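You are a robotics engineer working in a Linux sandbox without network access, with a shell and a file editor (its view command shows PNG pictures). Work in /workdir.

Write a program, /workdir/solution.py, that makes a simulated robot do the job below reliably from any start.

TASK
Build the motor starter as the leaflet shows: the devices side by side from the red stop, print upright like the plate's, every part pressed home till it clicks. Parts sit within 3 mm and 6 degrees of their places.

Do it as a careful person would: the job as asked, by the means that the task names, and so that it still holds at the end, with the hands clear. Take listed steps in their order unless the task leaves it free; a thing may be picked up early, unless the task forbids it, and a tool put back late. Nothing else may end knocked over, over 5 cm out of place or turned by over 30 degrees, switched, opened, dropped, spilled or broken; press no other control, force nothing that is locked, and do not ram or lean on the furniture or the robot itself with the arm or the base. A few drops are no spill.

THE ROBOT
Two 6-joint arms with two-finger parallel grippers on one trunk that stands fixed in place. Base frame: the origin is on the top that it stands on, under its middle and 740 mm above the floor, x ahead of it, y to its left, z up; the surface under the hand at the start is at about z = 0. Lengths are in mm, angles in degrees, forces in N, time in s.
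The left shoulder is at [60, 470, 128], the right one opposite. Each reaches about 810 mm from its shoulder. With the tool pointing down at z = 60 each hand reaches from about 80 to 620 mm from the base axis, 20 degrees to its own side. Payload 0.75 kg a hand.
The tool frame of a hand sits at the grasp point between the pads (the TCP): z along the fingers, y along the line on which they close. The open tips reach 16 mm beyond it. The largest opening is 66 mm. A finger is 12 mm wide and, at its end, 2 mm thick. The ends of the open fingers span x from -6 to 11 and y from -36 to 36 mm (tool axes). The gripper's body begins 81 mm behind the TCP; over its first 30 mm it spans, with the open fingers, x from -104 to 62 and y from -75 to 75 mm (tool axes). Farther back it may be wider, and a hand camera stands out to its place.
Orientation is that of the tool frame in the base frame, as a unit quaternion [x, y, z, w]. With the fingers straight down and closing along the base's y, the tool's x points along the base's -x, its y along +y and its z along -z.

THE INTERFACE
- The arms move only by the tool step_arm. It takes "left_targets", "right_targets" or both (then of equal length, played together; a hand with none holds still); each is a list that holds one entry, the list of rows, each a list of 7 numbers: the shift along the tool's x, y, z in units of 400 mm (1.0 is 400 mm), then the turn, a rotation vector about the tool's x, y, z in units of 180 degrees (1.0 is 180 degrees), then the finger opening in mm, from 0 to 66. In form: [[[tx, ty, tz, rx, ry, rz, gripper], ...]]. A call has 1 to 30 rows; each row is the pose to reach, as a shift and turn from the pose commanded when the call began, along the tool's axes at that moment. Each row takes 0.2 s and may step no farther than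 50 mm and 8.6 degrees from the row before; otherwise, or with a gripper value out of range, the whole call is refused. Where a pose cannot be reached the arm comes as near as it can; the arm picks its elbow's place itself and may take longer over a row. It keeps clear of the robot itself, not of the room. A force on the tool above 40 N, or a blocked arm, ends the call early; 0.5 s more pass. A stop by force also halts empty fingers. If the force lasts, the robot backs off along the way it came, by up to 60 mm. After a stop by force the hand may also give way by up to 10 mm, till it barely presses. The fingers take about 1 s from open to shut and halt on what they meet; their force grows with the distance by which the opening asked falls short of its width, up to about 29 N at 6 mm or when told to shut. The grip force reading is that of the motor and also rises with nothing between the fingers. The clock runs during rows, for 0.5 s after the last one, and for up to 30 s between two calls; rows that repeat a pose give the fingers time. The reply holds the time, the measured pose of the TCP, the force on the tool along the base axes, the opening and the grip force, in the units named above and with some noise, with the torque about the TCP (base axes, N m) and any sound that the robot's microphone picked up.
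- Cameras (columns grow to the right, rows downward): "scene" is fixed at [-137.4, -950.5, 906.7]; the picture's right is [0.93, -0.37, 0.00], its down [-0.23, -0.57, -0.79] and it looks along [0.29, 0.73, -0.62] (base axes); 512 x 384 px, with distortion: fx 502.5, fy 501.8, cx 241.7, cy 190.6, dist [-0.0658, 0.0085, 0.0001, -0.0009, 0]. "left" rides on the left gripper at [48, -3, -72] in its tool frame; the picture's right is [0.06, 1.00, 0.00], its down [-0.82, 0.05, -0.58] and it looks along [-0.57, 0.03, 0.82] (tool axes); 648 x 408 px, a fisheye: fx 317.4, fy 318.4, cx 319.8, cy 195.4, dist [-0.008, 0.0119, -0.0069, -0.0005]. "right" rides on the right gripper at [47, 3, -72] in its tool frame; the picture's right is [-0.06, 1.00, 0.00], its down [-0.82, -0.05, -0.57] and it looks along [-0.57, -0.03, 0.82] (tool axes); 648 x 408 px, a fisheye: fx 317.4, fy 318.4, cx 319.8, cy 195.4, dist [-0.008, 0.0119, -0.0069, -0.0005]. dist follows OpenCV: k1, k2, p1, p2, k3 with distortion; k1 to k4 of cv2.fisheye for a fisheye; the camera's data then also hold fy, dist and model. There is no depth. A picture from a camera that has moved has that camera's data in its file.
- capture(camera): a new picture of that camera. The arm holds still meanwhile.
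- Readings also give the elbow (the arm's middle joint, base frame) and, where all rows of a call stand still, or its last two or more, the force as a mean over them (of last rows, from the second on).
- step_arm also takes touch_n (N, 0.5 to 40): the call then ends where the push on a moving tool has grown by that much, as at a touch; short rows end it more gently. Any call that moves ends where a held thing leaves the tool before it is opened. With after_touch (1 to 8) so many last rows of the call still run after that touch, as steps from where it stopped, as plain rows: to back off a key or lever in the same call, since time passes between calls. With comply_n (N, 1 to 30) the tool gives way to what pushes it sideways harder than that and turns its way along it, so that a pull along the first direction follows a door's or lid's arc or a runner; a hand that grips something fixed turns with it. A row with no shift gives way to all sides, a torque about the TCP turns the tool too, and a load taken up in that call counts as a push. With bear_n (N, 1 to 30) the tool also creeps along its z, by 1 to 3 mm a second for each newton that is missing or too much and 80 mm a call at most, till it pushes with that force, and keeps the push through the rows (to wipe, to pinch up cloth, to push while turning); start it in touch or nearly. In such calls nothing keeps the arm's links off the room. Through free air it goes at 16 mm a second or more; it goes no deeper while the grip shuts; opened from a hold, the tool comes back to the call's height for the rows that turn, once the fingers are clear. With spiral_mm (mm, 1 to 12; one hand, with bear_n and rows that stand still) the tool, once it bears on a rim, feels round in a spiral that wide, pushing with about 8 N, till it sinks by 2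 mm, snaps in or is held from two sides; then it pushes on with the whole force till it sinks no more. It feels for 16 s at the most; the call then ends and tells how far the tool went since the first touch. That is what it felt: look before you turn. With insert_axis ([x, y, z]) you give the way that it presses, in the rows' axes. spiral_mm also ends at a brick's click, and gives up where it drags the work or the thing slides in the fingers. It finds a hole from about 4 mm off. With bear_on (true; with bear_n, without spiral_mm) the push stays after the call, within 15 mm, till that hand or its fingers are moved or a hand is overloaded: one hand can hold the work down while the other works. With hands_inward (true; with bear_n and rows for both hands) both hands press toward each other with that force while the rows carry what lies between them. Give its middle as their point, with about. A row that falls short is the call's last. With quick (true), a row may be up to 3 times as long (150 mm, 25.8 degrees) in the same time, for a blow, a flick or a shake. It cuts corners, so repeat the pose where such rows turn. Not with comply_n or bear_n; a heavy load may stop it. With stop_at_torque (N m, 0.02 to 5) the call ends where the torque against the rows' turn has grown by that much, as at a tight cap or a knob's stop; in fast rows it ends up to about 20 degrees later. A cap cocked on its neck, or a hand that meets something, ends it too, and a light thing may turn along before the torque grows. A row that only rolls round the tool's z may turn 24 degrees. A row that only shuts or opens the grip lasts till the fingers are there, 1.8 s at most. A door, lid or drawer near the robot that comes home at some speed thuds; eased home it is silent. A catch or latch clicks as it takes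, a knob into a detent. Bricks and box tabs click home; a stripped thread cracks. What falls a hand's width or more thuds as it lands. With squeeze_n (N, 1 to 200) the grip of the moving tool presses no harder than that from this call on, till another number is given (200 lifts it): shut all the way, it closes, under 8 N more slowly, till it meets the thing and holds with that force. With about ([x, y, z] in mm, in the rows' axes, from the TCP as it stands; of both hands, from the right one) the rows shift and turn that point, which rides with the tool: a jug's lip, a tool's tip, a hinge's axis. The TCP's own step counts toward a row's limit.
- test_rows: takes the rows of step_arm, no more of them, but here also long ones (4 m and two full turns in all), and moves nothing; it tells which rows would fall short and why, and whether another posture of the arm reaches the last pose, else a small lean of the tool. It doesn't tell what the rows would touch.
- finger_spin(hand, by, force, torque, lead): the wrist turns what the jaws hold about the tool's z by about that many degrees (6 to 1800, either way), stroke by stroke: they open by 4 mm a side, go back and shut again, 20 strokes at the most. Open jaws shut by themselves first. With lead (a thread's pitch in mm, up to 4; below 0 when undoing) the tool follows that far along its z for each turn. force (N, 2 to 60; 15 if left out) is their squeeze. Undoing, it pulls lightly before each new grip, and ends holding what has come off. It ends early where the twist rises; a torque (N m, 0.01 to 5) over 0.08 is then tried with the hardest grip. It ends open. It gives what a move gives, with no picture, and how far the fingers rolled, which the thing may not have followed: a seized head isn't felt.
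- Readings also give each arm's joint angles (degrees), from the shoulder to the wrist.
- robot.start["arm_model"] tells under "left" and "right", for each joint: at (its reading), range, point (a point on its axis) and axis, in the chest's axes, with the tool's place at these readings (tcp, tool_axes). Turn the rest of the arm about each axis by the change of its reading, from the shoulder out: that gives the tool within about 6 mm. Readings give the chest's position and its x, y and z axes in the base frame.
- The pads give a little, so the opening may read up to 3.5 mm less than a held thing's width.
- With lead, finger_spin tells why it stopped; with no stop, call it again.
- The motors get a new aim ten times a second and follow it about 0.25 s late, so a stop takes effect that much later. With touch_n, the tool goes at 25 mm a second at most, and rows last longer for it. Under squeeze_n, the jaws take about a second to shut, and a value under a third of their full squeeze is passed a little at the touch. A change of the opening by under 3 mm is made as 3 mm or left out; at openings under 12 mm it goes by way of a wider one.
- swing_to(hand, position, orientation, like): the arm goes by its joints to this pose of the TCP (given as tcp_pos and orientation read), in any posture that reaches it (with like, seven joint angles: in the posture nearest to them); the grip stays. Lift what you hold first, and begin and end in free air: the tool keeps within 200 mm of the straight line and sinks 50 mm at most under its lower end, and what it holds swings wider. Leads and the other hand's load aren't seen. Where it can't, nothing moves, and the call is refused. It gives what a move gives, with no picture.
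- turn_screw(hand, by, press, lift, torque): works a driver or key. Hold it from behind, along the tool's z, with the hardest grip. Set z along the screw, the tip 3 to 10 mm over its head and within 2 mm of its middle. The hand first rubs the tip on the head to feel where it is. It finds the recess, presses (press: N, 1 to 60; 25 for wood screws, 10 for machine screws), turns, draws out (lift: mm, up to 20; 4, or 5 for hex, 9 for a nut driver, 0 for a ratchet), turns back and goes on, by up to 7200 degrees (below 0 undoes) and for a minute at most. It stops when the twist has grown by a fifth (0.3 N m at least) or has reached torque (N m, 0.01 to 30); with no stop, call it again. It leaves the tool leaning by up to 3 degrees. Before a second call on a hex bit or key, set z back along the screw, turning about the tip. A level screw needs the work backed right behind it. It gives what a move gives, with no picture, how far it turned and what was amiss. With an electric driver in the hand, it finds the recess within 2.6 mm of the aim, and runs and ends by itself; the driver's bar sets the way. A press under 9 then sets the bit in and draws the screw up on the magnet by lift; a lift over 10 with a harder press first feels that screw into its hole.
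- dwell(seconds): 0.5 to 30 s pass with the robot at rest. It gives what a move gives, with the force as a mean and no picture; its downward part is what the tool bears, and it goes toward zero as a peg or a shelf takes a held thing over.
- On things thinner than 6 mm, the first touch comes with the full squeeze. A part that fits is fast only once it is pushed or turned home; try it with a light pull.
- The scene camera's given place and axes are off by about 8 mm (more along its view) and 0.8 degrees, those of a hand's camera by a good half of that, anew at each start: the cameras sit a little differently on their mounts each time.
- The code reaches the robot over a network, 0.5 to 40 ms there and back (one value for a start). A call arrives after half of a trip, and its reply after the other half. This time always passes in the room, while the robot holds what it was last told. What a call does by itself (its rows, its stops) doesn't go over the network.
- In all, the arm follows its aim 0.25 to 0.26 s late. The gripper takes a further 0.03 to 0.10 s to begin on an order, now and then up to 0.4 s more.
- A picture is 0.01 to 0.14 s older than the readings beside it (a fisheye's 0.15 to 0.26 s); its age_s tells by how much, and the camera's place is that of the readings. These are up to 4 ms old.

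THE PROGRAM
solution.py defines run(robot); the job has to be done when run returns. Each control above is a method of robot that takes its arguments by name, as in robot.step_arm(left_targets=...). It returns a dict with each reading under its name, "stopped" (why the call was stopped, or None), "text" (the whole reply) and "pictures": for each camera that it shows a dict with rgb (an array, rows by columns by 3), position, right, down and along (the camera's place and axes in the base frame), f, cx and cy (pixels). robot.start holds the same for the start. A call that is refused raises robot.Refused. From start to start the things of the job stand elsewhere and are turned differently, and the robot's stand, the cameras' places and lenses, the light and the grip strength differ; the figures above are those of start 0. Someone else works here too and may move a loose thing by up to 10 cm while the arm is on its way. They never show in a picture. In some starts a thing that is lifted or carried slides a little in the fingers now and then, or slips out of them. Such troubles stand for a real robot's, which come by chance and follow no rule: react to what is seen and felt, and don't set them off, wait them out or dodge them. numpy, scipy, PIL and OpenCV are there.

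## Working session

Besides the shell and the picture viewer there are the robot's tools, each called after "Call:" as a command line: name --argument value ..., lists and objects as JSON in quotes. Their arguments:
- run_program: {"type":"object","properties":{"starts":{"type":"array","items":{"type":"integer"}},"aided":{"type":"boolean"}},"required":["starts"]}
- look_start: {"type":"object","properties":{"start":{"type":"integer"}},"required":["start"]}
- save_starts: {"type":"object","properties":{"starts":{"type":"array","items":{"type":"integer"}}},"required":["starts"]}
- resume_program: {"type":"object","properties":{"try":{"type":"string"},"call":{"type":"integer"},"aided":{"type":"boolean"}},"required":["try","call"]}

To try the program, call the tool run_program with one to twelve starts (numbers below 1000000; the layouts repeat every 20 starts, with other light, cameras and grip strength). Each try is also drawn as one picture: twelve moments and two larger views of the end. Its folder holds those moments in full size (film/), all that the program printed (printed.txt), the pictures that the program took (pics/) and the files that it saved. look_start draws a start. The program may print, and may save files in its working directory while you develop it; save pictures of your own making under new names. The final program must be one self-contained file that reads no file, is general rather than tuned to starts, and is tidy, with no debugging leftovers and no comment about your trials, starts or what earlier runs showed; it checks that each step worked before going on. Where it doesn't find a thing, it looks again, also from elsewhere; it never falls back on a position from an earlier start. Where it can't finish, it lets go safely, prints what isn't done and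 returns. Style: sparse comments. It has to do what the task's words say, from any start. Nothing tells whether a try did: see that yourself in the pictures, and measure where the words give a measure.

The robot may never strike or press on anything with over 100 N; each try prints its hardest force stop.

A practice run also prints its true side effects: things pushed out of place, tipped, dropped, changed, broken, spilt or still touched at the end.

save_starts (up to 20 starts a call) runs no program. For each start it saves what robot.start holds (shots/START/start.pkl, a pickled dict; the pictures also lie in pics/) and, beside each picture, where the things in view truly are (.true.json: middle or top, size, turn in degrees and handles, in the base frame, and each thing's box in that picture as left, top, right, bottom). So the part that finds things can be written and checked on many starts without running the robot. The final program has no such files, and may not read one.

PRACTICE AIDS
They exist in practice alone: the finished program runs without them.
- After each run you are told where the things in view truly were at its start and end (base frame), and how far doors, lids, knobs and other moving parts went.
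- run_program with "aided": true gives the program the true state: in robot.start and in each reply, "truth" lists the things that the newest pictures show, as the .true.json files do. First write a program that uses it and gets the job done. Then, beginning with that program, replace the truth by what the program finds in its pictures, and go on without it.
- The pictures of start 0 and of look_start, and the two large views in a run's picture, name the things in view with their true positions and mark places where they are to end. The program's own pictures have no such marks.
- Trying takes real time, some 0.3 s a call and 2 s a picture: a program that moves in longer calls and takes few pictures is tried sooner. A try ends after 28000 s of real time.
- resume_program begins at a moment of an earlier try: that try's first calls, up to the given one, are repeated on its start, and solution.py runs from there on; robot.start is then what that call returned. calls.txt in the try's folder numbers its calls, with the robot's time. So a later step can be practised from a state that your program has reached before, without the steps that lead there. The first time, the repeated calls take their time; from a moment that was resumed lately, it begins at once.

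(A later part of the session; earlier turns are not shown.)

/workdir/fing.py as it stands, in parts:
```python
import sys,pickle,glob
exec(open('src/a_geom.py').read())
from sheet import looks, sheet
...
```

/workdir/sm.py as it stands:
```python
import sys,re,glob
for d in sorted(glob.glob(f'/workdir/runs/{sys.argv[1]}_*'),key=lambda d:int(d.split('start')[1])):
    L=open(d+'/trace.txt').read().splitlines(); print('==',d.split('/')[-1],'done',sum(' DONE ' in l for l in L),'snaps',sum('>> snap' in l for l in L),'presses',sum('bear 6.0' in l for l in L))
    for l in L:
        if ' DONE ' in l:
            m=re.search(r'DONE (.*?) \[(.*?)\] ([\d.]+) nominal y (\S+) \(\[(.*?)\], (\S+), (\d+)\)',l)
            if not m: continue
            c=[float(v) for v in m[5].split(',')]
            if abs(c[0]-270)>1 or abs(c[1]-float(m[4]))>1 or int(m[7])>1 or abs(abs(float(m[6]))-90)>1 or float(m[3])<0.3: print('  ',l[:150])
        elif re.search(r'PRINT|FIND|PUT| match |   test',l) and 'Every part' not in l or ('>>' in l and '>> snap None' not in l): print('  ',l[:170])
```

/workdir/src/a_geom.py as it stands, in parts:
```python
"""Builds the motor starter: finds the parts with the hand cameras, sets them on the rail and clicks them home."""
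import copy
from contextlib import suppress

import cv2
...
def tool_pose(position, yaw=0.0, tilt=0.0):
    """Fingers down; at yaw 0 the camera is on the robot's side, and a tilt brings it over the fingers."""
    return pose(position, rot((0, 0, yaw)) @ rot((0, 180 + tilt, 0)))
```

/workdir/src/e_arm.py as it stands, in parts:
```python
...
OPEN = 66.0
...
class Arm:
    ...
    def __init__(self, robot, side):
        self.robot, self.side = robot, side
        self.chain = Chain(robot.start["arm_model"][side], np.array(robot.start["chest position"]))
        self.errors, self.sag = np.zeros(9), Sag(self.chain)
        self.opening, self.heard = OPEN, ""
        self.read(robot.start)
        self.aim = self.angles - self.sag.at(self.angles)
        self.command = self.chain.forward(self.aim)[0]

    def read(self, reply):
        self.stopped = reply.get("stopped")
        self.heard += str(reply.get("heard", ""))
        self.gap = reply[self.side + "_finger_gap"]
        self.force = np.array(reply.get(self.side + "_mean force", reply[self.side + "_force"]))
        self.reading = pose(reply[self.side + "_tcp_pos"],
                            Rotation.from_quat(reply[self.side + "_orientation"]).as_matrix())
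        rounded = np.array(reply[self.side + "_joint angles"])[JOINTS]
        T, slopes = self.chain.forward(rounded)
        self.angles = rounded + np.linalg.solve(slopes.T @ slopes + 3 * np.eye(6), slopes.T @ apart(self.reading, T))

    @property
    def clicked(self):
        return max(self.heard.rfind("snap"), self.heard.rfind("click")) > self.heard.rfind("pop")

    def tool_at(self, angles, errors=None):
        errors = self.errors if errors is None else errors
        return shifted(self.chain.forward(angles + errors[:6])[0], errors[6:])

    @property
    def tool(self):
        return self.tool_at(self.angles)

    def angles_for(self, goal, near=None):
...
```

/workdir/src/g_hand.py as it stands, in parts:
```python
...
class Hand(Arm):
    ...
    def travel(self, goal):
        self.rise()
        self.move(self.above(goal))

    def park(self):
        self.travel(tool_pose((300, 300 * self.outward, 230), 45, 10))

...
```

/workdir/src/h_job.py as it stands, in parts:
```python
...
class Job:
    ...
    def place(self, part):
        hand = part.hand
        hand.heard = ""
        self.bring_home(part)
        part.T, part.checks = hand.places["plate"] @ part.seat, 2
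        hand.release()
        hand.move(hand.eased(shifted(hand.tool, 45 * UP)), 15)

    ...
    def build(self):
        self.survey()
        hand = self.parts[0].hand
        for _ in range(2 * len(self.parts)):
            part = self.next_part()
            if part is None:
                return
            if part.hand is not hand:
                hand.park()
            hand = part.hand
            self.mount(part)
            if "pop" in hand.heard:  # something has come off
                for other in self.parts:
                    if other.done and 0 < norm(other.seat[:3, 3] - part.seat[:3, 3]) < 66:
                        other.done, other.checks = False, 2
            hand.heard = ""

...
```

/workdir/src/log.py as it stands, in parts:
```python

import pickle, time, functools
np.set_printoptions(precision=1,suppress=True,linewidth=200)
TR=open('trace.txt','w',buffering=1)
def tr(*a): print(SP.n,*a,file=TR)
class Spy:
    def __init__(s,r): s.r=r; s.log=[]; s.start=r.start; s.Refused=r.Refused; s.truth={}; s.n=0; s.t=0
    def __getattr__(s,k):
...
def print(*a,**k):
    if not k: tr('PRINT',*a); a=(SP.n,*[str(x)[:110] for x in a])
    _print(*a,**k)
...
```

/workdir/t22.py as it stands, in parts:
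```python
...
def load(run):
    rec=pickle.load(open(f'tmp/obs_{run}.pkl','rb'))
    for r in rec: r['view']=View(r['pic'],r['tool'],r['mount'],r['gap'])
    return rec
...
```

View /workdir/runs/017_start17/film.png

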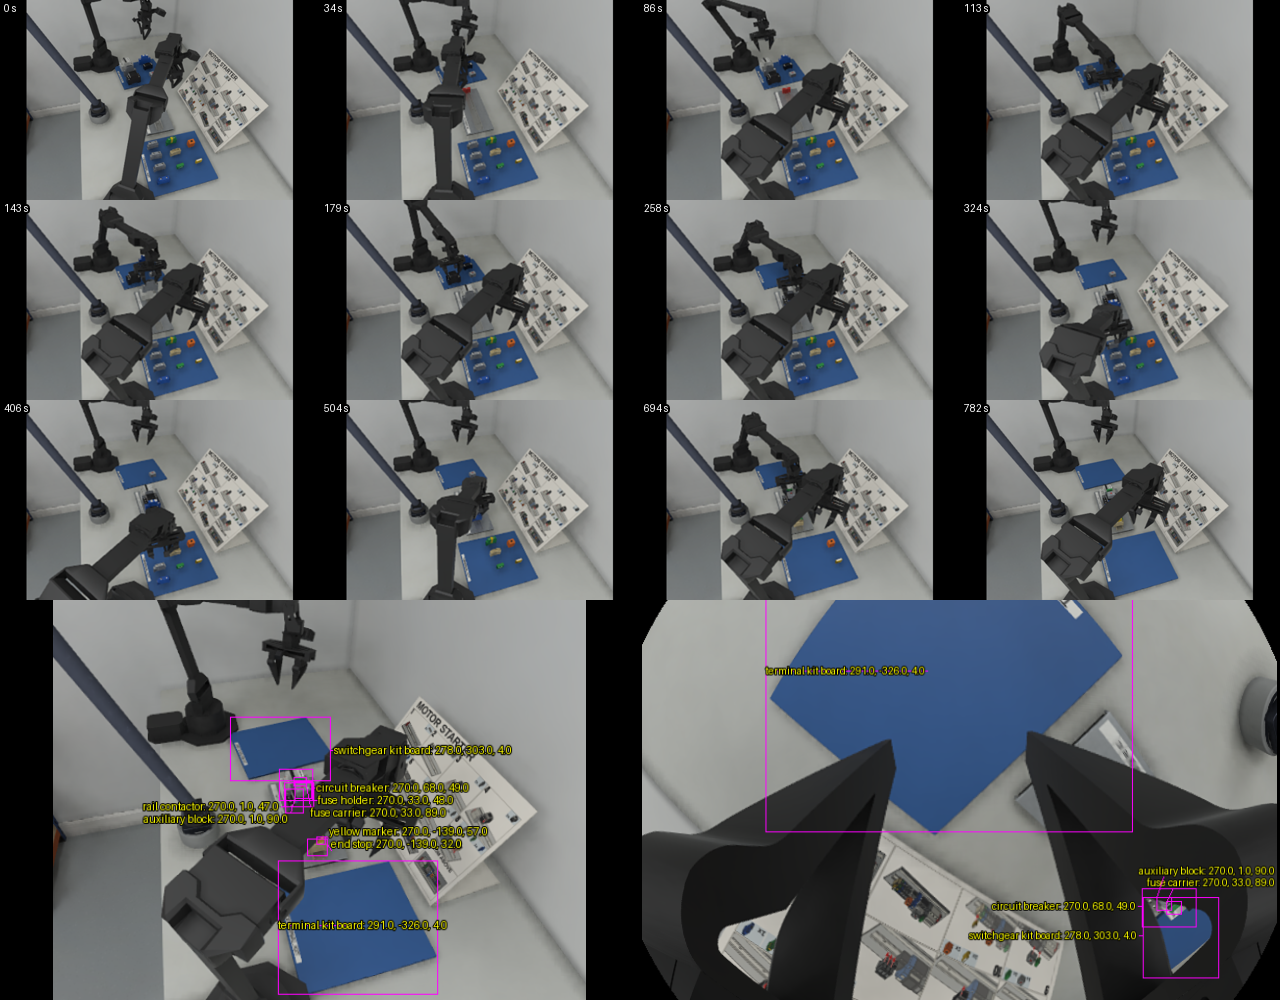

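```bash
cd /workdir; python3 - <<'E'
def sub(f,a,b):
    s=open(f).read(); assert s.count(a)==1,(f,a,s.count(a)); open(f,'w').write(s.replace(a,b))
sub('src/g_hand.py',"self.travel(tool_pose((300, 300 * self.outward, 230), 45, 10))","self.travel(tool_pose((300, 300 * self.outward, 230), 60 - 25 * self.outward, 0))")
sub('src/e_arm.py','''self.opening, self.heard = OPEN, ""''','''self.opening, self.clicked, self.popped = OPEN, False, False''')
sub('src/e_arm.py','''        self.heard += str(reply.get("heard", ""))
''','''        for sound in re.findall("snap|click|pop", str(reply.get("heard"))):
            self.clicked = sound != "pop"
            self.popped |= sound == "pop"
''')
sub('src/e_arm.py','''    @property
    def clicked(self):
        return max(self.heard.rfind("snap"), self.heard.rfind("click")) > self.heard.rfind("pop")

''','')
sub('src/a_geom.py',"import copy\n","import copy\nimport re\n")
sub('src/h_job.py','''        hand.heard = ""
        self.bring_home''','''        hand.clicked = False
        self.bring_home''')
sub('src/h_job.py','''            if "pop" in hand.heard:  # something has come off''','''            if hand.popped:  # a neighbour may have come off''')
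sub('src/h_job.py','''            hand.heard = ""
''','''            hand.popped = False
''')
s=open('sm.py').read()
s=s.replace("r'PRINT|FIND|PUT| match |   test'","r'PRINT|FIND|PUT| match '").replace("int(m[7])>1 or","int(m[7])>3 or").replace("abs(c[1]-float(m[4]))>1 or","(abs(c[1]-float(m[4]))>2 and 'grey' not in l) or")
s+='''    import pickle
    st,log=pickle.load(open(d+'/log.pkl','rb')); last={}
    for k,kw,r in log:
        for t in r.get('truth',[]) if k=='capture' else []: last[t['name']]=t
    print('   last tilts',{n:(t['tilt'],t['centre'][1]) for n,t in last.items() if t['tilt']>1})
'''
open('sm.py','w').write(s)
E
python3 sm.py 017 | grep "==\|tilts"; ./mk.sh src/[a-h]_*.py src/log.py
```

```text
== 017_start8 done 15 snaps 15 presses 15
   last tilts {}
== 017_start9 done 15 snaps 15 presses 15
   last tilts {}
== 017_start12 done 15 snaps 15 presses 15
   last tilts {}
== 017_start16 done 15 snaps 15 presses 15
   last tilts {}
== 017_start17 done 15 snaps 15 presses 15
   last tilts {}
== 017_start19 done 15 snaps 15 presses 15
   last tilts {}
```

Call:
run_program --starts '[20,21,22,23,24,25,26,27,28,29,30,31]' --aided true

```text
start 20: the program ran to its end; ended at 803 s after 436 calls; force stops 0; side effects: none; picture: runs/018_start20/film.png
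truly, at the start (base frame, mm): circuit breaker middle [240.0, 358.0, 44.0], turned -87.0 degrees; fuse holder middle [240.0, 283.0, 43.0], turned -94.0 degrees; rail contactor middle [240.0, 212.0, 42.0], turned -88.0 degrees; blue timer middle [370.0, 369.0, 42.0], turned -92.0 degrees; relay socket middle [370.0, 307.0, 27.0], turned -85.0 degrees; grey terminal middle [238.0, -243.0, 31.0], turned -93.0 degrees; grey terminal middle [232.0, -295.0, 31.0], turned -100.0 degrees; grey terminal middle [227.0, -346.0, 31.0], turned -94.0 degrees; blue terminal middle [221.0, -400.0, 31.0], turned -98.0 degrees; earth terminal middle [322.0, -252.0, 31.0], turned -91.0 degrees; end stop middle [316.0, -306.0, 27.0], turned -93.0 degrees; fuse carrier middle [310.0, -366.0, 19.0], turned -92.0 degrees; auxiliary block middle [370.0, 225.0, 20.0], turned -86.0 degrees; orange relay middle [401.0, -290.0, 25.0], turned -92.0 degrees; yellow marker middle [392.0, -375.0, 19.0], turned -92.0 degrees; mounting plate middle [270.0, -25.0, 24.0], turned -90.0 degrees
truly, at the end (base frame, mm): circuit breaker middle [270.0, 69.0, 49.0], turned -90.0 degrees; fuse holder middle [270.0, 33.0, 48.0], turned -90.0 degrees; rail contactor middle [270.0, 1.0, 47.0], turned -90.0 degrees; blue timer middle [271.0, -31.0, 47.0], turned -90.0 degrees; relay socket middle [270.0, -54.0, 32.0], turned -90.0 degrees; grey terminal middle [270.0, -100.0, 36.0], turned -90.0 degrees; grey terminal middle [270.0, -75.0, 36.0], turned -90.0 degrees; grey terminal middle [270.0, -87.0, 36.0], turned -90.0 degrees; blue terminal middle [270.0, -112.0, 36.0], turned -90.0 degrees; earth terminal middle [270.0, -125.0, 36.0], turned -90.0 degrees; end stop middle [270.0, -138.0, 32.0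], turned -90.0 degrees; fuse carrier middle [270.0, 33.0, 89.0], turned -90.0 degrees; auxiliary block middle [270.0, 1.0, 90.0], turned -90.0 degrees; orange relay middle [270.0, -54.0, 63.0], turned -90.0 degrees; yellow marker middle [270.0, -138.0, 57.0], turned -91.0 degrees; switchgear kit board middle [308.0, 288.0, 4.0], turned -90.0 degrees
374 relay: it isn't where it was
436 Every part has clicked home and was seen in its place.
calls 436 t 803.4 cpu 90

start 21: the program ran to its end; ended at 745 s after 424 calls; force stops 0; side effects: none; picture: runs/018_start21/film.png
truly, at the start (base frame, mm): circuit breaker middle [188.0, 358.0, 44.0], turned -80.0 degrees; fuse holder middle [197.0, 284.0, 43.0], turned -87.0 degrees; rail contactor middle [205.0, 213.0, 42.0], turned -81.0 degrees; blue timer middle [316.0, 385.0, 42.0], turned -85.0 degrees; relay socket middle [323.0, 324.0, 27.0], turned -78.0 degrees; grey terminal middle [240.0, -246.0, 31.0], turned -89.0 degrees; grey terminal middle [238.0, -298.0, 31.0], turned -96.0 degrees; grey terminal middle [235.0, -350.0, 31.0], turned -90.0 degrees; blue terminal middle [233.0, -404.0, 31.0], turned -94.0 degrees; earth terminal middle [325.0, -250.0, 31.0], turned -87.0 degrees; end stop middle [322.0, -305.0, 27.0], turned -89.0 degrees; fuse carrier middle [320.0, -365.0, 19.0], turned -88.0 degrees; auxiliary block middle [333.0, 242.0, 20.0], turned -79.0 degrees; orange relay middle [406.0, -283.0, 25.0], turned -88.0 degrees; yellow marker middle [403.0, -368.0, 19.0], turned -88.0 degrees; mounting plate middle [270.0, -25.0, 24.0], turned -90.0 degrees
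truly, at the end (base frame, mm): circuit breaker middle [270.0, 68.0, 49.0], turned -90.0 degrees; fuse holder middle [270.0, 33.0, 48.0], turned -90.0 degrees; rail contactor middle [270.0, 1.0, 47.0], turned -90.0 degrees; blue timer middle [271.0, -31.0, 47.0], turned -90.0 degrees; relay socket middle [270.0, -54.0, 32.0], turned -91.0 degrees; grey terminal middle [270.0, -100.0, 36.0], turned -90.0 degrees; grey terminal middle [270.0, -75.0, 36.0], turned -90.0 degrees; grey terminal middle [270.0, -88.0, 36.0], turned -90.0 degrees; blue terminal middle [270.0, -113.0, 36.0], turned -90.0 degrees; earth terminal middle [270.0, -125.0, 36.0], turned -90.0 degrees; end stop middle [270.0, -139.0, 32.0], turned -90.0 degrees; fuse carrier middle [270.0, 33.0, 89.0], turned -90.0 degrees; auxiliary block middle [270.0, 1.0, 90.0], turned -90.0 degrees; orange relay middle [270.0, -54.0, 63.0], turned -90.0 degrees; yellow marker middle [270.0, -139.0, 57.0], turned -91.0 degrees; switchgear kit board middle [264.0, 296.0, 4.0], turned -83.0 degrees
424 Every part has clicked home and was seen in its place.
calls 424 t 744.5 cpu 44

start 22: the program ran to its end; ended at 807 s after 457 calls; force stops 0; side effects: none; picture: runs/018_start22/film.png
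truly, at the start (base frame, mm): circuit breaker middle [253.0, 336.0, 44.0], turned -86.0 degrees; fuse holder middle [254.0, 261.0, 43.0], turned -93.0 degrees; rail contactor middle [255.0, 190.0, 42.0], turned -87.0 degrees; blue timer middle [383.0, 349.0, 42.0], turned -91.0 degrees; relay socket middle [384.0, 287.0, 27.0], turned -84.0 degrees; grey terminal middle [208.0, -249.0, 31.0], turned -85.0 degrees; grey terminal middle [210.0, -301.0, 31.0], turned -92.0 degrees; grey terminal middle [212.0, -352.0, 31.0], turned -86.0 degrees; blue terminal middle [214.0, -406.0, 31.0], turned -90.0 degrees; earth terminal middle [293.0, -245.0, 31.0], turned -83.0 degrees; end stop middle [295.0, -300.0, 27.0], turned -85.0 degrees; fuse carrier middle [297.0, -360.0, 19.0], turned -84.0 degrees; auxiliary block middle [385.0, 206.0, 20.0], turned -85.0 degrees; orange relay middle [377.0, -272.0, 25.0], turned -84.0 degrees; yellow marker middle [380.0, -357.0, 19.0], turned -84.0 degrees; mounting plate middle [270.0, -25.0, 24.0], turned -90.0 degrees
truly, at the end (base frame, mm): circuit breaker middle [270.0, 69.0, 49.0], turned -90.0 degrees; fuse holder middle [270.0, 33.0, 48.0], turned -90.0 degrees; rail contactor middle [270.0, 1.0, 47.0], turned -90.0 degrees; blue timer middle [271.0, -31.0, 47.0], turned -90.0 degrees; relay socket middle [270.0, -54.0, 32.0], turned -91.0 degrees; grey terminal middle [270.0, -87.0, 36.0], turned -90.0 degrees; grey terminal middle [270.0, -75.0, 36.0], turned -90.0 degrees; grey terminal middle [270.0, -100.0, 36.0], turned -90.0 degrees; blue terminal middle [270.0, -112.0, 36.0], turned -90.0 degrees; earth terminal middle [270.0, -125.0, 36.0], turned -90.0 degrees; end stop middle [270.0, -138.0, 32.0],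 turned -90.0 degrees; fuse carrier middle [270.0, 33.0, 89.0], turned -90.0 degrees; auxiliary block middle [270.0, 1.0, 90.0], turned -90.0 degrees; orange relay middle [270.0, -54.0, 63.0], turned -90.0 degrees; yellow marker middle [270.0, -138.0, 57.0], turned -91.0 degrees; switchgear kit board middle [322.0, 267.0, 4.0], turned -89.0 degrees
457 Every part has clicked home and was seen in its place.
calls 457 t 806.6 cpu 45

start 23: the program ran to its end; ended at 869 s after 494 calls; force stops 0; side effects: none; picture: runs/018_start23/film.png
truly, at the start (base frame, mm): circuit breaker middle [243.0, 337.0, 44.0], turned -83.0 degrees; fuse holder middle [248.0, 262.0, 43.0], turned -90.0 degrees; rail contactor middle [253.0, 191.0, 42.0], turned -84.0 degrees; blue timer middle [372.0, 357.0, 42.0], turned -88.0 degrees; relay socket middle [376.0, 295.0, 27.0], turned -81.0 degrees; grey terminal middle [213.0, -244.0, 31.0], turned -90.0 degrees; grey terminal middle [210.0, -296.0, 31.0], turned -97.0 degrees; grey terminal middle [208.0, -347.0, 31.0], turned -91.0 degrees; blue terminal middle [205.0, -401.0, 31.0], turned -95.0 degrees; earth terminal middle [298.0, -248.0, 31.0], turned -88.0 degrees; end stop middle [295.0, -303.0, 27.0], turned -90.0 degrees; fuse carrier middle [292.0, -363.0, 19.0], turned -89.0 degrees; auxiliary block middle [382.0, 213.0, 20.0], turned -82.0 degrees; orange relay middle [379.0, -282.0, 25.0], turned -89.0 degrees; yellow marker middle [375.0, -367.0, 19.0], turned -89.0 degrees; mounting plate middle [270.0, -25.0, 24.0], turned -90.0 degrees
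truly, at the end (base frame, mm): circuit breaker middle [270.0, 68.0, 49.0], turned -90.0 degrees; fuse holder middle [270.0, 33.0, 48.0], turned -90.0 degrees; rail contactor middle [270.0, 1.0, 47.0], turned -90.0 degrees; blue timer middle [271.0, -31.0, 47.0], turned -90.0 degrees; relay socket middle [270.0, -54.0, 32.0], turned -90.0 degrees; grey terminal middle [270.0, -88.0, 36.0], turned -90.0 degrees; grey terminal middle [270.0, -75.0, 36.0], turned -90.0 degrees; grey terminal middle [270.0, -100.0, 36.0], turned -90.0 degrees; blue terminal middle [270.0, -113.0, 36.0], turned -90.0 degrees; earth terminal middle [270.0, -125.0, 36.0], turned -90.0 degrees; end stop middle [270.0, -139.0, 32.0], turned -90.0 degrees; fuse carrier middle [270.0, 32.0, 89.0], turned -90.0 degrees; auxiliary block middle [270.0, 1.0, 90.0], turned -90.0 degrees; orange relay middle [270.0, -54.0, 63.0], turned -90.0 degrees; yellow marker middle [270.0, -139.0, 57.0], turned -90.0 degrees; switchgear kit board middle [316.0, 271.0, 4.0], turned -86.0 degrees
379 fuse carrier: stopped in row 6 (right hand): the held thing left the tool; the commanded pose is now the measu
494 Every part has clicked home and was seen in its place.
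calls 494 t 868.5 cpu 60

start 24: the program ran to its end; ended at 800 s after 451 calls; force stops 0; side effects: none; picture: runs/018_start24/film.png
truly, at the start (base frame, mm): circuit breaker middle [218.0, 341.0, 44.0], turned -83.0 degrees; fuse holder middle [223.0, 266.0, 43.0], turned -90.0 degrees; rail contactor middle [228.0, 195.0, 42.0], turned -84.0 degrees; blue timer middle [347.0, 362.0, 42.0], turned -88.0 degrees; relay socket middle [351.0, 300.0, 27.0], turned -81.0 degrees; grey terminal middle [225.0, -253.0, 31.0], turned -83.0 degrees; grey terminal middle [228.0, -305.0, 31.0], turned -90.0 degrees; grey terminal middle [232.0, -356.0, 31.0], turned -84.0 degrees; blue terminal middle [236.0, -410.0, 31.0], turned -88.0 degrees; earth terminal middle [309.0, -247.0, 31.0], turned -81.0 degrees; end stop middle [313.0, -301.0, 27.0], turned -83.0 degrees; fuse carrier middle [318.0, -361.0, 19.0], turned -82.0 degrees; auxiliary block middle [356.0, 218.0, 20.0], turned -82.0 degrees; orange relay middle [394.0, -271.0, 25.0], turned -82.0 degrees; yellow marker middle [400.0, -355.0, 19.0], turned -82.0 degrees; mounting plate middle [270.0, -25.0, 24.0], turned -90.0 degrees
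truly, at the end (base frame, mm): circuit breaker middle [270.0, 69.0, 49.0], turned -90.0 degrees; fuse holder middle [270.0, 33.0, 48.0], turned -90.0 degrees; rail contactor middle [270.0, 2.0, 47.0], turned -90.0 degrees; blue timer middle [270.0, -30.0, 47.0], turned -90.0 degrees; relay socket middle [270.0, -54.0, 32.0], turned -91.0 degrees; grey terminal middle [270.0, -99.0, 36.0], turned -90.0 degrees; grey terminal middle [270.0, -74.0, 36.0], turned -90.0 degrees; grey terminal middle [270.0, -87.0, 36.0], turned -90.0 degrees; blue terminal middle [270.0, -112.0, 36.0], turned -90.0 degrees; earth terminal middle [270.0, -124.0, 36.0], turned -90.0 degrees; end stop middle [270.0, -138.0, 32.0], turned -90.0 degrees; fuse carrier middle [270.0, 33.0, 89.0], turned -90.0 degrees; auxiliary block middle [270.0, 2.0, 90.0], turned -90.0 degrees; orange relay middle [270.0, -54.0, 63.0], turned -90.0 degrees; yellow marker middle [270.0, -138.0, 57.0], turned -90.0 degrees; terminal kit board middle [310.0, -327.0, 4.0], turned -86.0 degrees
394 relay: it isn't where it was
451 Every part has clicked home and was seen in its place.
calls 451 t 799.7 cpu 50

start 25: the program ran to its end; ended at 837 s after 464 calls; force stops 0; side effects: none; picture: runs/018_start25/film.png
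truly, at the start (base frame, mm): circuit breaker middle [200.0, 363.0, 44.0], turned -83.0 degrees; fuse holder middle [206.0, 289.0, 43.0], turned -90.0 degrees; rail contactor middle [212.0, 218.0, 42.0], turned -84.0 degrees; blue timer middle [329.0, 385.0, 42.0], turned -88.0 degrees; relay socket middle [334.0, 324.0, 27.0], turned -81.0 degrees; grey terminal middle [230.0, -255.0, 31.0], turned -87.0 degrees; grey terminal middle [230.0, -307.0, 31.0], turned -94.0 degrees; grey terminal middle [230.0, -359.0, 31.0], turned -88.0 degrees; blue terminal middle [230.0, -413.0, 31.0], turned -92.0 degrees; earth terminal middle [315.0, -255.0, 31.0], turned -85.0 degrees; end stop middle [315.0, -310.0, 27.0], turned -87.0 degrees; fuse carrier middle [315.0, -370.0, 19.0], turned -86.0 degrees; auxiliary block middle [340.0, 242.0, 20.0], turned -82.0 degrees; orange relay middle [398.0, -285.0, 25.0], turned -86.0 degrees; yellow marker middle [398.0, -370.0, 19.0], turned -86.0 degrees; mounting plate middle [270.0, -25.0, 24.0], turned -90.0 degrees
truly, at the end (base frame, mm): circuit breaker middle [270.0, 69.0, 49.0], turned -90.0 degrees; fuse holder middle [270.0, 33.0, 48.0], turned -90.0 degrees; rail contactor middle [270.0, 1.0, 47.0], turned -90.0 degrees; blue timer middle [271.0, -31.0, 47.0], turned -90.0 degrees; relay socket middle [270.0, -54.0, 32.0], turned -90.0 degrees; grey terminal middle [270.0, -100.0, 36.0], turned -90.0 degrees; grey terminal middle [270.0, -75.0, 36.0], turned -90.0 degrees; grey terminal middle [270.0, -87.0, 36.0], turned -90.0 degrees; blue terminal middle [270.0, -112.0, 36.0], turned -90.0 degrees; earth terminal middle [270.0, -125.0, 36.0], turned -90.0 degrees; end stop middle [270.0, -138.0, 32.0],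 turned -90.0 degrees; fuse carrier middle [270.0, 33.0, 89.0], turned -91.0 degrees; auxiliary block middle [270.0, 1.0, 90.0], turned -89.0 degrees; orange relay middle [270.0, -54.0, 63.0], turned -90.0 degrees; yellow marker middle [270.0, -138.0, 57.0], turned -90.0 degrees; switchgear kit board middle [274.0, 299.0, 4.0], turned -86.0 degrees
59 fuse holder: stopped in row 5 (left hand): the held thing left the tool; the commanded pose is now the measure
76 fuse holder: stopped in row 5 (left hand): the held thing left the tool; the commanded pose is now the measure
464 Every part has clicked home and was seen in its place.
calls 464 t 837.0 cpu 65

start 26: the program ran to its end; ended at 786 s after 442 calls; force stops 0; side effects: none; picture: runs/018_start26/film.png
truly, at the start (base frame, mm): circuit breaker middle [250.0, 349.0, 44.0], turned -90.0 degrees; fuse holder middle [247.0, 274.0, 43.0], turned -97.0 degrees; rail contactor middle [243.0, 203.0, 42.0], turned -91.0 degrees; blue timer middle [381.0, 355.0, 42.0], turned -95.0 degrees; relay socket middle [378.0, 293.0, 27.0], turned -88.0 degrees; grey terminal middle [229.0, -253.0, 31.0], turned -83.0 degrees; grey terminal middle [233.0, -305.0, 31.0], turned -90.0 degrees; grey terminal middle [236.0, -357.0, 31.0], turned -84.0 degrees; blue terminal middle [240.0, -411.0, 31.0], turned -88.0 degrees; earth terminal middle [314.0, -247.0, 31.0], turned -81.0 degrees; end stop middle [318.0, -302.0, 27.0], turned -83.0 degrees; fuse carrier middle [322.0, -362.0, 19.0], turned -82.0 degrees; auxiliary block middle [373.0, 211.0, 20.0], turned -89.0 degrees; orange relay middle [399.0, -272.0, 25.0], turned -82.0 degrees; yellow marker middle [405.0, -356.0, 19.0], turned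 -82.0 degrees; mounting plate middle [270.0, -25.0, 24.0], turned -90.0 degrees
truly, at the end (base frame, mm): circuit breaker middle [270.0, 68.0, 49.0], turned -90.0 degrees; fuse holder middle [270.0, 33.0, 48.0], turned -90.0 degrees; rail contactor middle [270.0, 1.0, 47.0], turned -90.0 degrees; blue timer middle [270.0, -31.0, 47.0], turned -90.0 degrees; relay socket middle [270.0, -54.0, 32.0], turned -90.0 degrees; grey terminal middle [270.0, -88.0, 36.0], turned -90.0 degrees; grey terminal middle [270.0, -75.0, 36.0], turned -90.0 degrees; grey terminal middle [270.0, -100.0, 36.0], turned -90.0 degrees; blue terminal middle [270.0, -113.0, 36.0], turned -90.0 degrees; earth terminal middle [270.0, -125.0, 36.0], turned -90.0 degrees; end stop middle [270.0, -139.0, 32.0], turned -90.0 degrees; fuse carrier middle [270.0, 33.0, 89.0], turned -90.0 degrees; auxiliary block middle [270.0, 1.0, 90.0], turned -90.0 degrees; orange relay middle [270.0, -54.0, 63.0], turned -90.0 degrees; yellow marker middle [270.0, -139.0, 57.0], turned -90.0 degrees; switchgear kit board middle [315.0, 276.0, 4.0], turned -93.0 degrees
380 relay: it isn't where it was
442 Every part has clicked home and was seen in its place.
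calls 442 t 786.4 cpu 44

start 27: the program ran to its end; ended at 734 s after 419 calls; force stops 0; side effects: none; picture: runs/018_start27/film.png
truly, at the start (base frame, mm): circuit breaker middle [210.0, 344.0, 44.0], turned -80.0 degrees; fuse holder middle [220.0, 270.0, 43.0], turned -87.0 degrees; rail contactor middle [228.0, 200.0, 42.0], turned -81.0 degrees; blue timer middle [338.0, 373.0, 42.0], turned -85.0 degrees; relay socket middle [345.0, 311.0, 27.0], turned -78.0 degrees; grey terminal middle [240.0, -256.0, 31.0], turned -88.0 degrees; grey terminal middle [239.0, -308.0, 31.0], turned -95.0 degrees; grey terminal middle [238.0, -360.0, 31.0], turned -89.0 degrees; blue terminal middle [237.0, -414.0, 31.0], turned -93.0 degrees; earth terminal middle [325.0, -257.0, 31.0], turned -86.0 degrees; end stop middle [324.0, -312.0, 27.0], turned -88.0 degrees; fuse carrier middle [323.0, -372.0, 19.0], turned -87.0 degrees; auxiliary block middle [356.0, 230.0, 20.0], turned -79.0 degrees; orange relay middle [407.0, -288.0, 25.0], turned -87.0 degrees; yellow marker middle [406.0, -373.0, 19.0], turned -87.0 degrees; mounting plate middle [270.0, -25.0, 24.0], turned -90.0 degrees
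truly, at the end (base frame, mm): circuit breaker middle [270.0, 68.0, 49.0], turned -90.0 degrees; fuse holder middle [270.0, 33.0, 48.0], turned -90.0 degrees; rail contactor middle [270.0, 1.0, 47.0], turned -90.0 degrees; blue timer middle [271.0, -32.0, 47.0], turned -90.0 degrees; relay socket middle [270.0, -55.0, 32.0], turned -90.0 degrees; grey terminal middle [270.0, -100.0, 36.0], turned -90.0 degrees; grey terminal middle [270.0, -75.0, 36.0], turned -90.0 degrees; grey terminal middle [270.0, -88.0, 36.0], turned -90.0 degrees; blue terminal middle [270.0, -113.0, 36.0], turned -90.0 degrees; earth terminal middle [270.0, -125.0, 36.0], turned -90.0 degrees; end stop middle [270.0, -139.0, 32.0], turned -90.0 degrees; fuse carrier middle [270.0, 33.0, 89.0], turned -90.0 degrees; auxiliary block middle [270.0, 1.0, 90.0], turned -90.0 degrees; orange relay middle [270.0, -55.0, 63.0], turned -90.0 degrees; yellow marker middle [270.0, -139.0, 57.0], turned -90.0 degrees; switchgear kit board middle [286.0, 284.0, 4.0], turned -83.0 degrees
419 Every part has clicked home and was seen in its place.
calls 419 t 734.4 cpu 44

start 28: the program ran to its end; ended at 800 s after 454 calls; force stops 0; side effects: none; picture: runs/018_start28/film.png
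truly, at the start (base frame, mm): circuit breaker middle [225.0, 350.0, 44.0], turned -84.0 degrees; fuse holder middle [229.0, 275.0, 43.0], turned -91.0 degrees; rail contactor middle [233.0, 204.0, 42.0], turned -85.0 degrees; blue timer middle [354.0, 369.0, 42.0], turned -89.0 degrees; relay socket middle [358.0, 307.0, 27.0], turned -82.0 degrees; grey terminal middle [218.0, -257.0, 31.0], turned -96.0 degrees; grey terminal middle [210.0, -308.0, 31.0], turned -103.0 degrees; grey terminal middle [201.0, -359.0, 31.0], turned -97.0 degrees; blue terminal middle [193.0, -413.0, 31.0], turned -101.0 degrees; earth terminal middle [302.0, -270.0, 31.0], turned -94.0 degrees; end stop middle [293.0, -324.0, 27.0], turned -96.0 degrees; fuse carrier middle [283.0, -384.0, 19.0], turned -95.0 degrees; auxiliary block middle [362.0, 225.0, 20.0], turned -83.0 degrees; orange relay middle [379.0, -313.0, 25.0], turned -95.0 degrees; yellow marker middle [365.0, -397.0, 19.0], turned -95.0 degrees; mounting plate middle [270.0, -25.0, 24.0], turned -90.0 degrees
truly, at the end (base frame, mm): circuit breaker middle [270.0, 68.0, 49.0], turned -90.0 degrees; fuse holder middle [271.0, 33.0, 48.0], turned -90.0 degrees; rail contactor middle [270.0, 1.0, 47.0], turned -90.0 degrees; blue timer middle [271.0, -32.0, 47.0], turned -90.0 degrees; relay socket middle [270.0, -55.0, 32.0], turned -90.0 degrees; grey terminal middle [270.0, -88.0, 36.0], turned -90.0 degrees; grey terminal middle [270.0, -75.0, 36.0], turned -90.0 degrees; grey terminal middle [270.0, -100.0, 36.0], turned -90.0 degrees; blue terminal middle [270.0, -113.0, 36.0], turned -90.0 degrees; earth terminal middle [270.0, -125.0, 36.0], turned -90.0 degrees; end stop middle [270.0, -139.0, 32.0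], turned -90.0 degrees; fuse carrier middle [271.0, 33.0, 89.0], turned -90.0 degrees; auxiliary block middle [270.0, 1.0, 90.0], turned -89.0 degrees; orange relay middle [270.0, -55.0, 63.0], turned -90.0 degrees; yellow marker middle [270.0, -139.0, 57.0], turned -90.0 degrees; switchgear kit board middle [297.0, 284.0, 4.0], turned -87.0 degrees
454 Every part has clicked home and was seen in its place.
calls 454 t 800.2 cpu 50

start 29: the program ran to its end; ended at 749 s after 425 calls; force stops 0; side effects: none; picture: runs/018_start29/film.png
truly, at the start (base frame, mm): circuit breaker middle [211.0, 346.0, 44.0], turned -82.0 degrees; fuse holder middle [217.0, 272.0, 43.0], turned -89.0 degrees; rail contactor middle [223.0, 201.0, 42.0], turned -83.0 degrees; blue timer middle [340.0, 369.0, 42.0], turned -87.0 degrees; relay socket middle [345.0, 307.0, 27.0], turned -80.0 degrees; grey terminal middle [230.0, -255.0, 31.0], turned -87.0 degrees; grey terminal middle [230.0, -307.0, 31.0], turned -94.0 degrees; grey terminal middle [230.0, -359.0, 31.0], turned -88.0 degrees; blue terminal middle [230.0, -413.0, 31.0], turned -92.0 degrees; earth terminal middle [315.0, -255.0, 31.0], turned -85.0 degrees; end stop middle [315.0, -310.0, 27.0], turned -87.0 degrees; fuse carrier middle [315.0, -370.0, 19.0], turned -86.0 degrees; auxiliary block middle [351.0, 225.0, 20.0], turned -81.0 degrees; orange relay middle [398.0, -285.0, 25.0], turned -86.0 degrees; yellow marker middle [398.0, -370.0, 19.0], turned -86.0 degrees; mounting plate middle [270.0, -25.0, 24.0], turned -90.0 degrees
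truly, at the end (base frame, mm): circuit breaker middle [270.0, 68.0, 49.0], turned -90.0 degrees; fuse holder middle [270.0, 33.0, 48.0], turned -90.0 degrees; rail contactor middle [270.0, 1.0, 47.0], turned -90.0 degrees; blue timer middle [270.0, -32.0, 47.0], turned -90.0 degrees; relay socket middle [270.0, -55.0, 32.0], turned -90.0 degrees; grey terminal middle [270.0, -100.0, 36.0], turned -90.0 degrees; grey terminal middle [270.0, -75.0, 36.0], turned -90.0 degrees; grey terminal middle [270.0, -88.0, 36.0], turned -90.0 degrees; blue terminal middle [270.0, -113.0, 36.0], turned -90.0 degrees; earth terminal middle [270.0, -125.0, 36.0], turned -90.0 degrees; end stop middle [270.0, -139.0, 32.0], turned -90.0 degrees; fuse carrier middle [270.0, 33.0, 89.0], turned -90.0 degrees; auxiliary block middle [270.0, 1.0, 90.0], turned -90.0 degrees; orange relay middle [270.0, -55.0, 63.0], turned -90.0 degrees; yellow marker middle [270.0, -139.0, 57.0], turned -91.0 degrees; terminal kit board middle [310.0, -335.0, 4.0], turned -90.0 degrees
425 Every part has clicked home and was seen in its place.
calls 425 t 749.4 cpu 44

start 30: the program ran to its end; ended at 765 s after 428 calls; force stops 0; side effects: none; picture: runs/018_start30/film.png
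truly, at the start (base frame, mm): circuit breaker middle [237.0, 359.0, 44.0], turned -84.0 degrees; fuse holder middle [242.0, 284.0, 43.0], turned -91.0 degrees; rail contactor middle [246.0, 213.0, 42.0], turned -85.0 degrees; blue timer middle [366.0, 379.0, 42.0], turned -89.0 degrees; relay socket middle [370.0, 317.0, 27.0], turned -82.0 degrees; grey terminal middle [230.0, -255.0, 31.0], turned -87.0 degrees; grey terminal middle [230.0, -307.0, 31.0], turned -94.0 degrees; grey terminal middle [230.0, -359.0, 31.0], turned -88.0 degrees; blue terminal middle [230.0, -413.0, 31.0], turned -92.0 degrees; earth terminal middle [315.0, -255.0, 31.0], turned -85.0 degrees; end stop middle [315.0, -310.0, 27.0], turned -87.0 degrees; fuse carrier middle [315.0, -370.0, 19.0], turned -86.0 degrees; auxiliary block middle [375.0, 235.0, 20.0], turned -83.0 degrees; orange relay middle [398.0, -285.0, 25.0], turned -86.0 degrees; yellow marker middle [398.0, -370.0, 19.0], turned -86.0 degrees; mounting plate middle [270.0, -25.0, 24.0], turned -90.0 degrees
truly, at the end (base frame, mm): circuit breaker middle [270.0, 68.0, 49.0], turned -90.0 degrees; fuse holder middle [270.0, 33.0, 48.0], turned -90.0 degrees; rail contactor middle [270.0, 1.0, 47.0], turned -90.0 degrees; blue timer middle [270.0, -31.0, 47.0], turned -90.0 degrees; relay socket middle [270.0, -54.0, 32.0], turned -90.0 degrees; grey terminal middle [270.0, -88.0, 36.0], turned -90.0 degrees; grey terminal middle [270.0, -75.0, 36.0], turned -90.0 degrees; grey terminal middle [270.0, -100.0, 36.0], turned -90.0 degrees; blue terminal middle [270.0, -113.0, 36.0], turned -91.0 degrees; earth terminal middle [270.0, -125.0, 36.0], turned -90.0 degrees; end stop middle [270.0, -139.0, 32.0],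 turned -90.0 degrees; fuse carrier middle [270.0, 33.0, 89.0], turned -91.0 degrees; auxiliary block middle [270.0, 1.0, 90.0], turned -90.0 degrees; orange relay middle [270.0, -54.0, 63.0], turned -90.0 degrees; yellow marker middle [270.0, -139.0, 57.0], turned -90.0 degrees; switchgear kit board middle [309.0, 293.0, 4.0], turned -87.0 degrees
428 Every part has clicked home and was seen in its place.
calls 428 t 764.9 cpu 43

start 31: the program ran to its end; ended at 803 s after 451 calls; force stops 0; side effects: none; picture: runs/018_start31/film.png
truly, at the start (base frame, mm): circuit breaker middle [228.0, 336.0, 44.0], turned -88.0 degrees; fuse holder middle [226.0, 261.0, 43.0], turned -95.0 degrees; rail contactor middle [225.0, 190.0, 42.0], turned -89.0 degrees; blue timer middle [358.0, 346.0, 42.0], turned -93.0 degrees; relay socket middle [357.0, 284.0, 27.0], turned -86.0 degrees; grey terminal middle [223.0, -257.0, 31.0], turned -91.0 degrees; grey terminal middle [220.0, -308.0, 31.0], turned -98.0 degrees; grey terminal middle [216.0, -360.0, 31.0], turned -92.0 degrees; blue terminal middle [212.0, -414.0, 31.0], turned -96.0 degrees; earth terminal middle [308.0, -262.0, 31.0], turned -89.0 degrees; end stop middle [304.0, -317.0, 27.0], turned -91.0 degrees; fuse carrier middle [300.0, -377.0, 19.0], turned -90.0 degrees; auxiliary block middle [355.0, 202.0, 20.0], turned -87.0 degrees; orange relay middle [389.0, -298.0, 25.0], turned -90.0 degrees; yellow marker middle [383.0, -383.0, 19.0], turned -90.0 degrees; mounting plate middle [270.0, -25.0, 24.0], turned -90.0 degrees
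truly, at the end (base frame, mm): circuit breaker middle [270.0, 69.0, 49.0], turned -90.0 degrees; fuse holder middle [270.0, 33.0, 48.0], turned -90.0 degrees; rail contactor middle [270.0, 1.0, 47.0], turned -90.0 degrees; blue timer middle [271.0, -32.0, 47.0], turned -90.0 degrees; relay socket middle [270.0, -55.0, 32.0], turned -90.0 degrees; grey terminal middle [270.0, -87.0, 36.0], turned -90.0 degrees; grey terminal middle [270.0, -75.0, 36.0], turned -90.0 degrees; grey terminal middle [270.0, -100.0, 36.0], turned -90.0 degrees; blue terminal middle [270.0, -112.0, 36.0], turned -90.0 degrees; earth terminal middle [270.0, -125.0, 36.0], turned -90.0 degrees; end stop middle [270.0, -138.0, 32.0], turned -90.0 degrees; fuse carrier middle [270.0, 33.0, 89.0], turned -90.0 degrees; auxiliary block middle [270.0, 1.0, 90.0], turned -90.0 degrees; orange relay middle [270.0, -55.0, 63.0], turned -90.0 degrees; yellow marker middle [270.0, -138.0, 57.0], turned -90.0 degrees; switchgear kit board middle [294.0, 265.0, 4.0], turned -91.0 degrees
451 Every part has clicked home and was seen in its place.
calls 451 t 803.2 cpu 57
```

```bash
cd /workdir && ls && wc -l src/*.py && python3 sm.py 018 | head -150
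```

```text
am.py
ba.py
ba2.py
base.py
dev.py
ds.py
dv.py
e1.py
e2.py
e3.py
e4.py
e5.py
e6.py
e7.py
fing.py
fr.py
fr2.py
fr3.py
fr4.py
fr5.py
lay.py
m1.py
mk.sh
mock.py
models0.py
o2.py
ortho.py
pics
rp.py
runs
sheet.py
shots
sm.py
solution.py
src
start0
t1.py
t10.py
t11.py
t12.py
t13.py
t14.py
t15.py
t16.py
t17.py
t18.py
t19.py
t2.py
t20.py
t21.py
t22.py
t23.py
t24.py
t25.py
t26.py
t27.py
t28.py
t29.py
t3.py
t30.py
t31.py
t4.py
t40.py
t41.py
t42.py
t42b.py
t43.py
t44.py
t45.py
t46.py
t47.py
t48.py
t49.py
t5.py
t50.py
t6.py
t7.py
t8.py
t9.py
tmp
tri.py
   87 src/a_geom.py
  108 src/b_shape.py
   58 src/c_parts.py
  283 src/d_view.py
  216 src/e_arm.py
   47 src/f_calib.py
  117 src/g_hand.py
  408 src/h_job.py
   66 src/log.py
 1390 total
== 018_start20 done 15 snaps 15 presses 15
   374 PRINT relay: it isn't where it was
   375 FIND relay [ 405.6 -287.6   28.6]
   379  match 100 0.86 (array([ 353.5, -252. ,   26.9]), array([ 0.3,  0.2, 83.4])) ([350.0, -257.0, 25.0], -98.0, 0)
   383  match 0 0.92 (array([ 352.6, -251.7,   27.3]), array([-0.5,  0.9, 80.9])) ([350.0, -257.0, 25.0], -98.0, 0)
   last tilts {}
== 018_start21 done 15 snaps 15 presses 15
   last tilts {}
== 018_start22 done 15 snaps 15 presses 16
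   264 PUT blue terminal [ 333.3 -401.1    8.     0.    -0.   -91.6]
   last tilts {}
== 018_start23 done 15 snaps 15 presses 17
   134  DONE timer [ 0.9  0.4  2.   0.5 -0.4  0.2] 0.22 nominal y -31.0 ([270.0, -33.0, 47.0], -90.0, 4) t 261.9
   276 PUT blue terminal [ 334.9 -400.6    8.     0.    -0.   -96.2]
   379    >> None stopped in row 6 (right hand): the held thing left the tool; the commanded pose is now the measured one
   379 PRINT fuse carrier: stopped in row 6 (right hand): the held thing left the tool; the commanded pose is now the measured one
   379 FIND fuse carrier [ 300.  -358.6  101.3]
   383  match 100 0.79 (array([ 300.4, -359.3,   20. ]), array([ 0. , -0.3, 91.8])) ([294.0, -361.0, 19.0], -89.0, 0)
   387  match 0 0.79 (array([ 300., -359.,   21.]), array([-0.1, -0.1, 90.6])) ([294.0, -361.0, 19.0], -89.0, 0)
   last tilts {}
== 018_start24 done 17 snaps 17 presses 17
   151    >> pop None
   158    >> pop None
   394 PRINT relay: it isn't where it was
   395 FIND relay [ 394.  -267.1   28.7]
   399  match 100 0.81 (array([ 301.6, -227.9,   26.8]), array([-0. ,  0.1, 94.7])) ([303.0, -231.0, 25.0], -85.0, 0)
   403  match 0 0.91 (array([ 301.5, -229.7,   27.3]), array([ 0.2, -0.1, 94.8])) ([303.0, -231.0, 25.0], -85.0, 0)
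   last tilts {}
== 018_start25 done 15 snaps 15 presses 15
   59    >> None stopped in row 5 (left hand): the held thing left the tool; the commanded pose is now the measured one
   59 PRINT fuse holder: stopped in row 5 (left hand): the held thing left the tool; the commanded pose is now the measured one
   59 FIND fuse holder [206.2 288.  117.9]
   63  match 100 0.55 (array([204.5, 287.5,  44.3]), array([ 0.1,  0.3, 90.9])) ([207.0, 287.0, 43.0], -89.0, 0)
   67  match 0 0.56 (array([205.2, 287.6,  44.5]), array([ 0. ,  0.3, 91.4])) ([207.0, 287.0, 43.0], -89.0, 0)
   76    >> None stopped in row 5 (left hand): the held thing left the tool; the commanded pose is now the measured one
   76 PRINT fuse holder: stopped in row 5 (left hand): the held thing left the tool; the commanded pose is now the measured one
   76 FIND fuse holder [207.3 286.2 117.7]
   80  match 100 0.52 (array([206.5, 286.6,  44.3]), array([ 0.3,  0.1, 91.6])) ([209.0, 286.0, 43.0], -89.0, 0)
   84  match 0 0.58 (array([207.6, 286.5,  44.6]), array([ 0. ,  0.1, 91.8])) ([209.0, 286.0, 43.0], -89.0, 0)
   110  DONE fuse holder [ 1.   0.4  2.7 -0.1  2.7 -0.5] 0.30 nominal y 33.0 ([270.0, 30.0, 49.0], -90.0, 6) t 235.4
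   last tilts {}
== 018_start26 done 15 snaps 15 presses 15
   380 PRINT relay: it isn't where it was
   381 FIND relay [ 402.3 -269.6   28.6]
   385  match 100 0.83 (array([ 311. , -234.1,   26.6]), array([  0. ,   0.1, 102. ])) ([306.0, -237.0, 25.0], -77.0, 0)
   389  match 0 0.90 (array([ 310.2, -234.9,   27. ]), array([  0.2,  -0.2, 102.1])) ([306.0, -237.0, 25.0], -77.0, 0)
   last tilts {}
== 018_start27 done 15 snaps 15 presses 15
   last tilts {}
== 018_start28 done 15 snaps 15 presses 15
   79  DONE fuse holder [0.8 0.6 2.5 0.1 2.  0.1] 0.33 nominal y 33.0 ([270.0, 31.0, 48.0], -90.0, 4) t 171.4
   262 PUT blue terminal [ 311.8 -420.7    8.    -0.     0.   -99.2]
   last tilts {}
== 018_start29 done 15 snaps 15 presses 15
   132  DONE timer [ 0.9  0.4  2.2  0.4 -0.2 -0.1] 0.21 nominal y -31.0 ([270.0, -33.0, 47.0], -90.0, 3) t 258.1
   last tilts {}
== 018_start30 done 15 snaps 15 presses 15
   last tilts {}
== 018_start31 done 15 snaps 15 presses 16
   258 PUT blue terminal [ 339.3 -414.4    8.    -0.     0.   -95.9]
   last tilts {'blue timer': (2, -32.0)}
```

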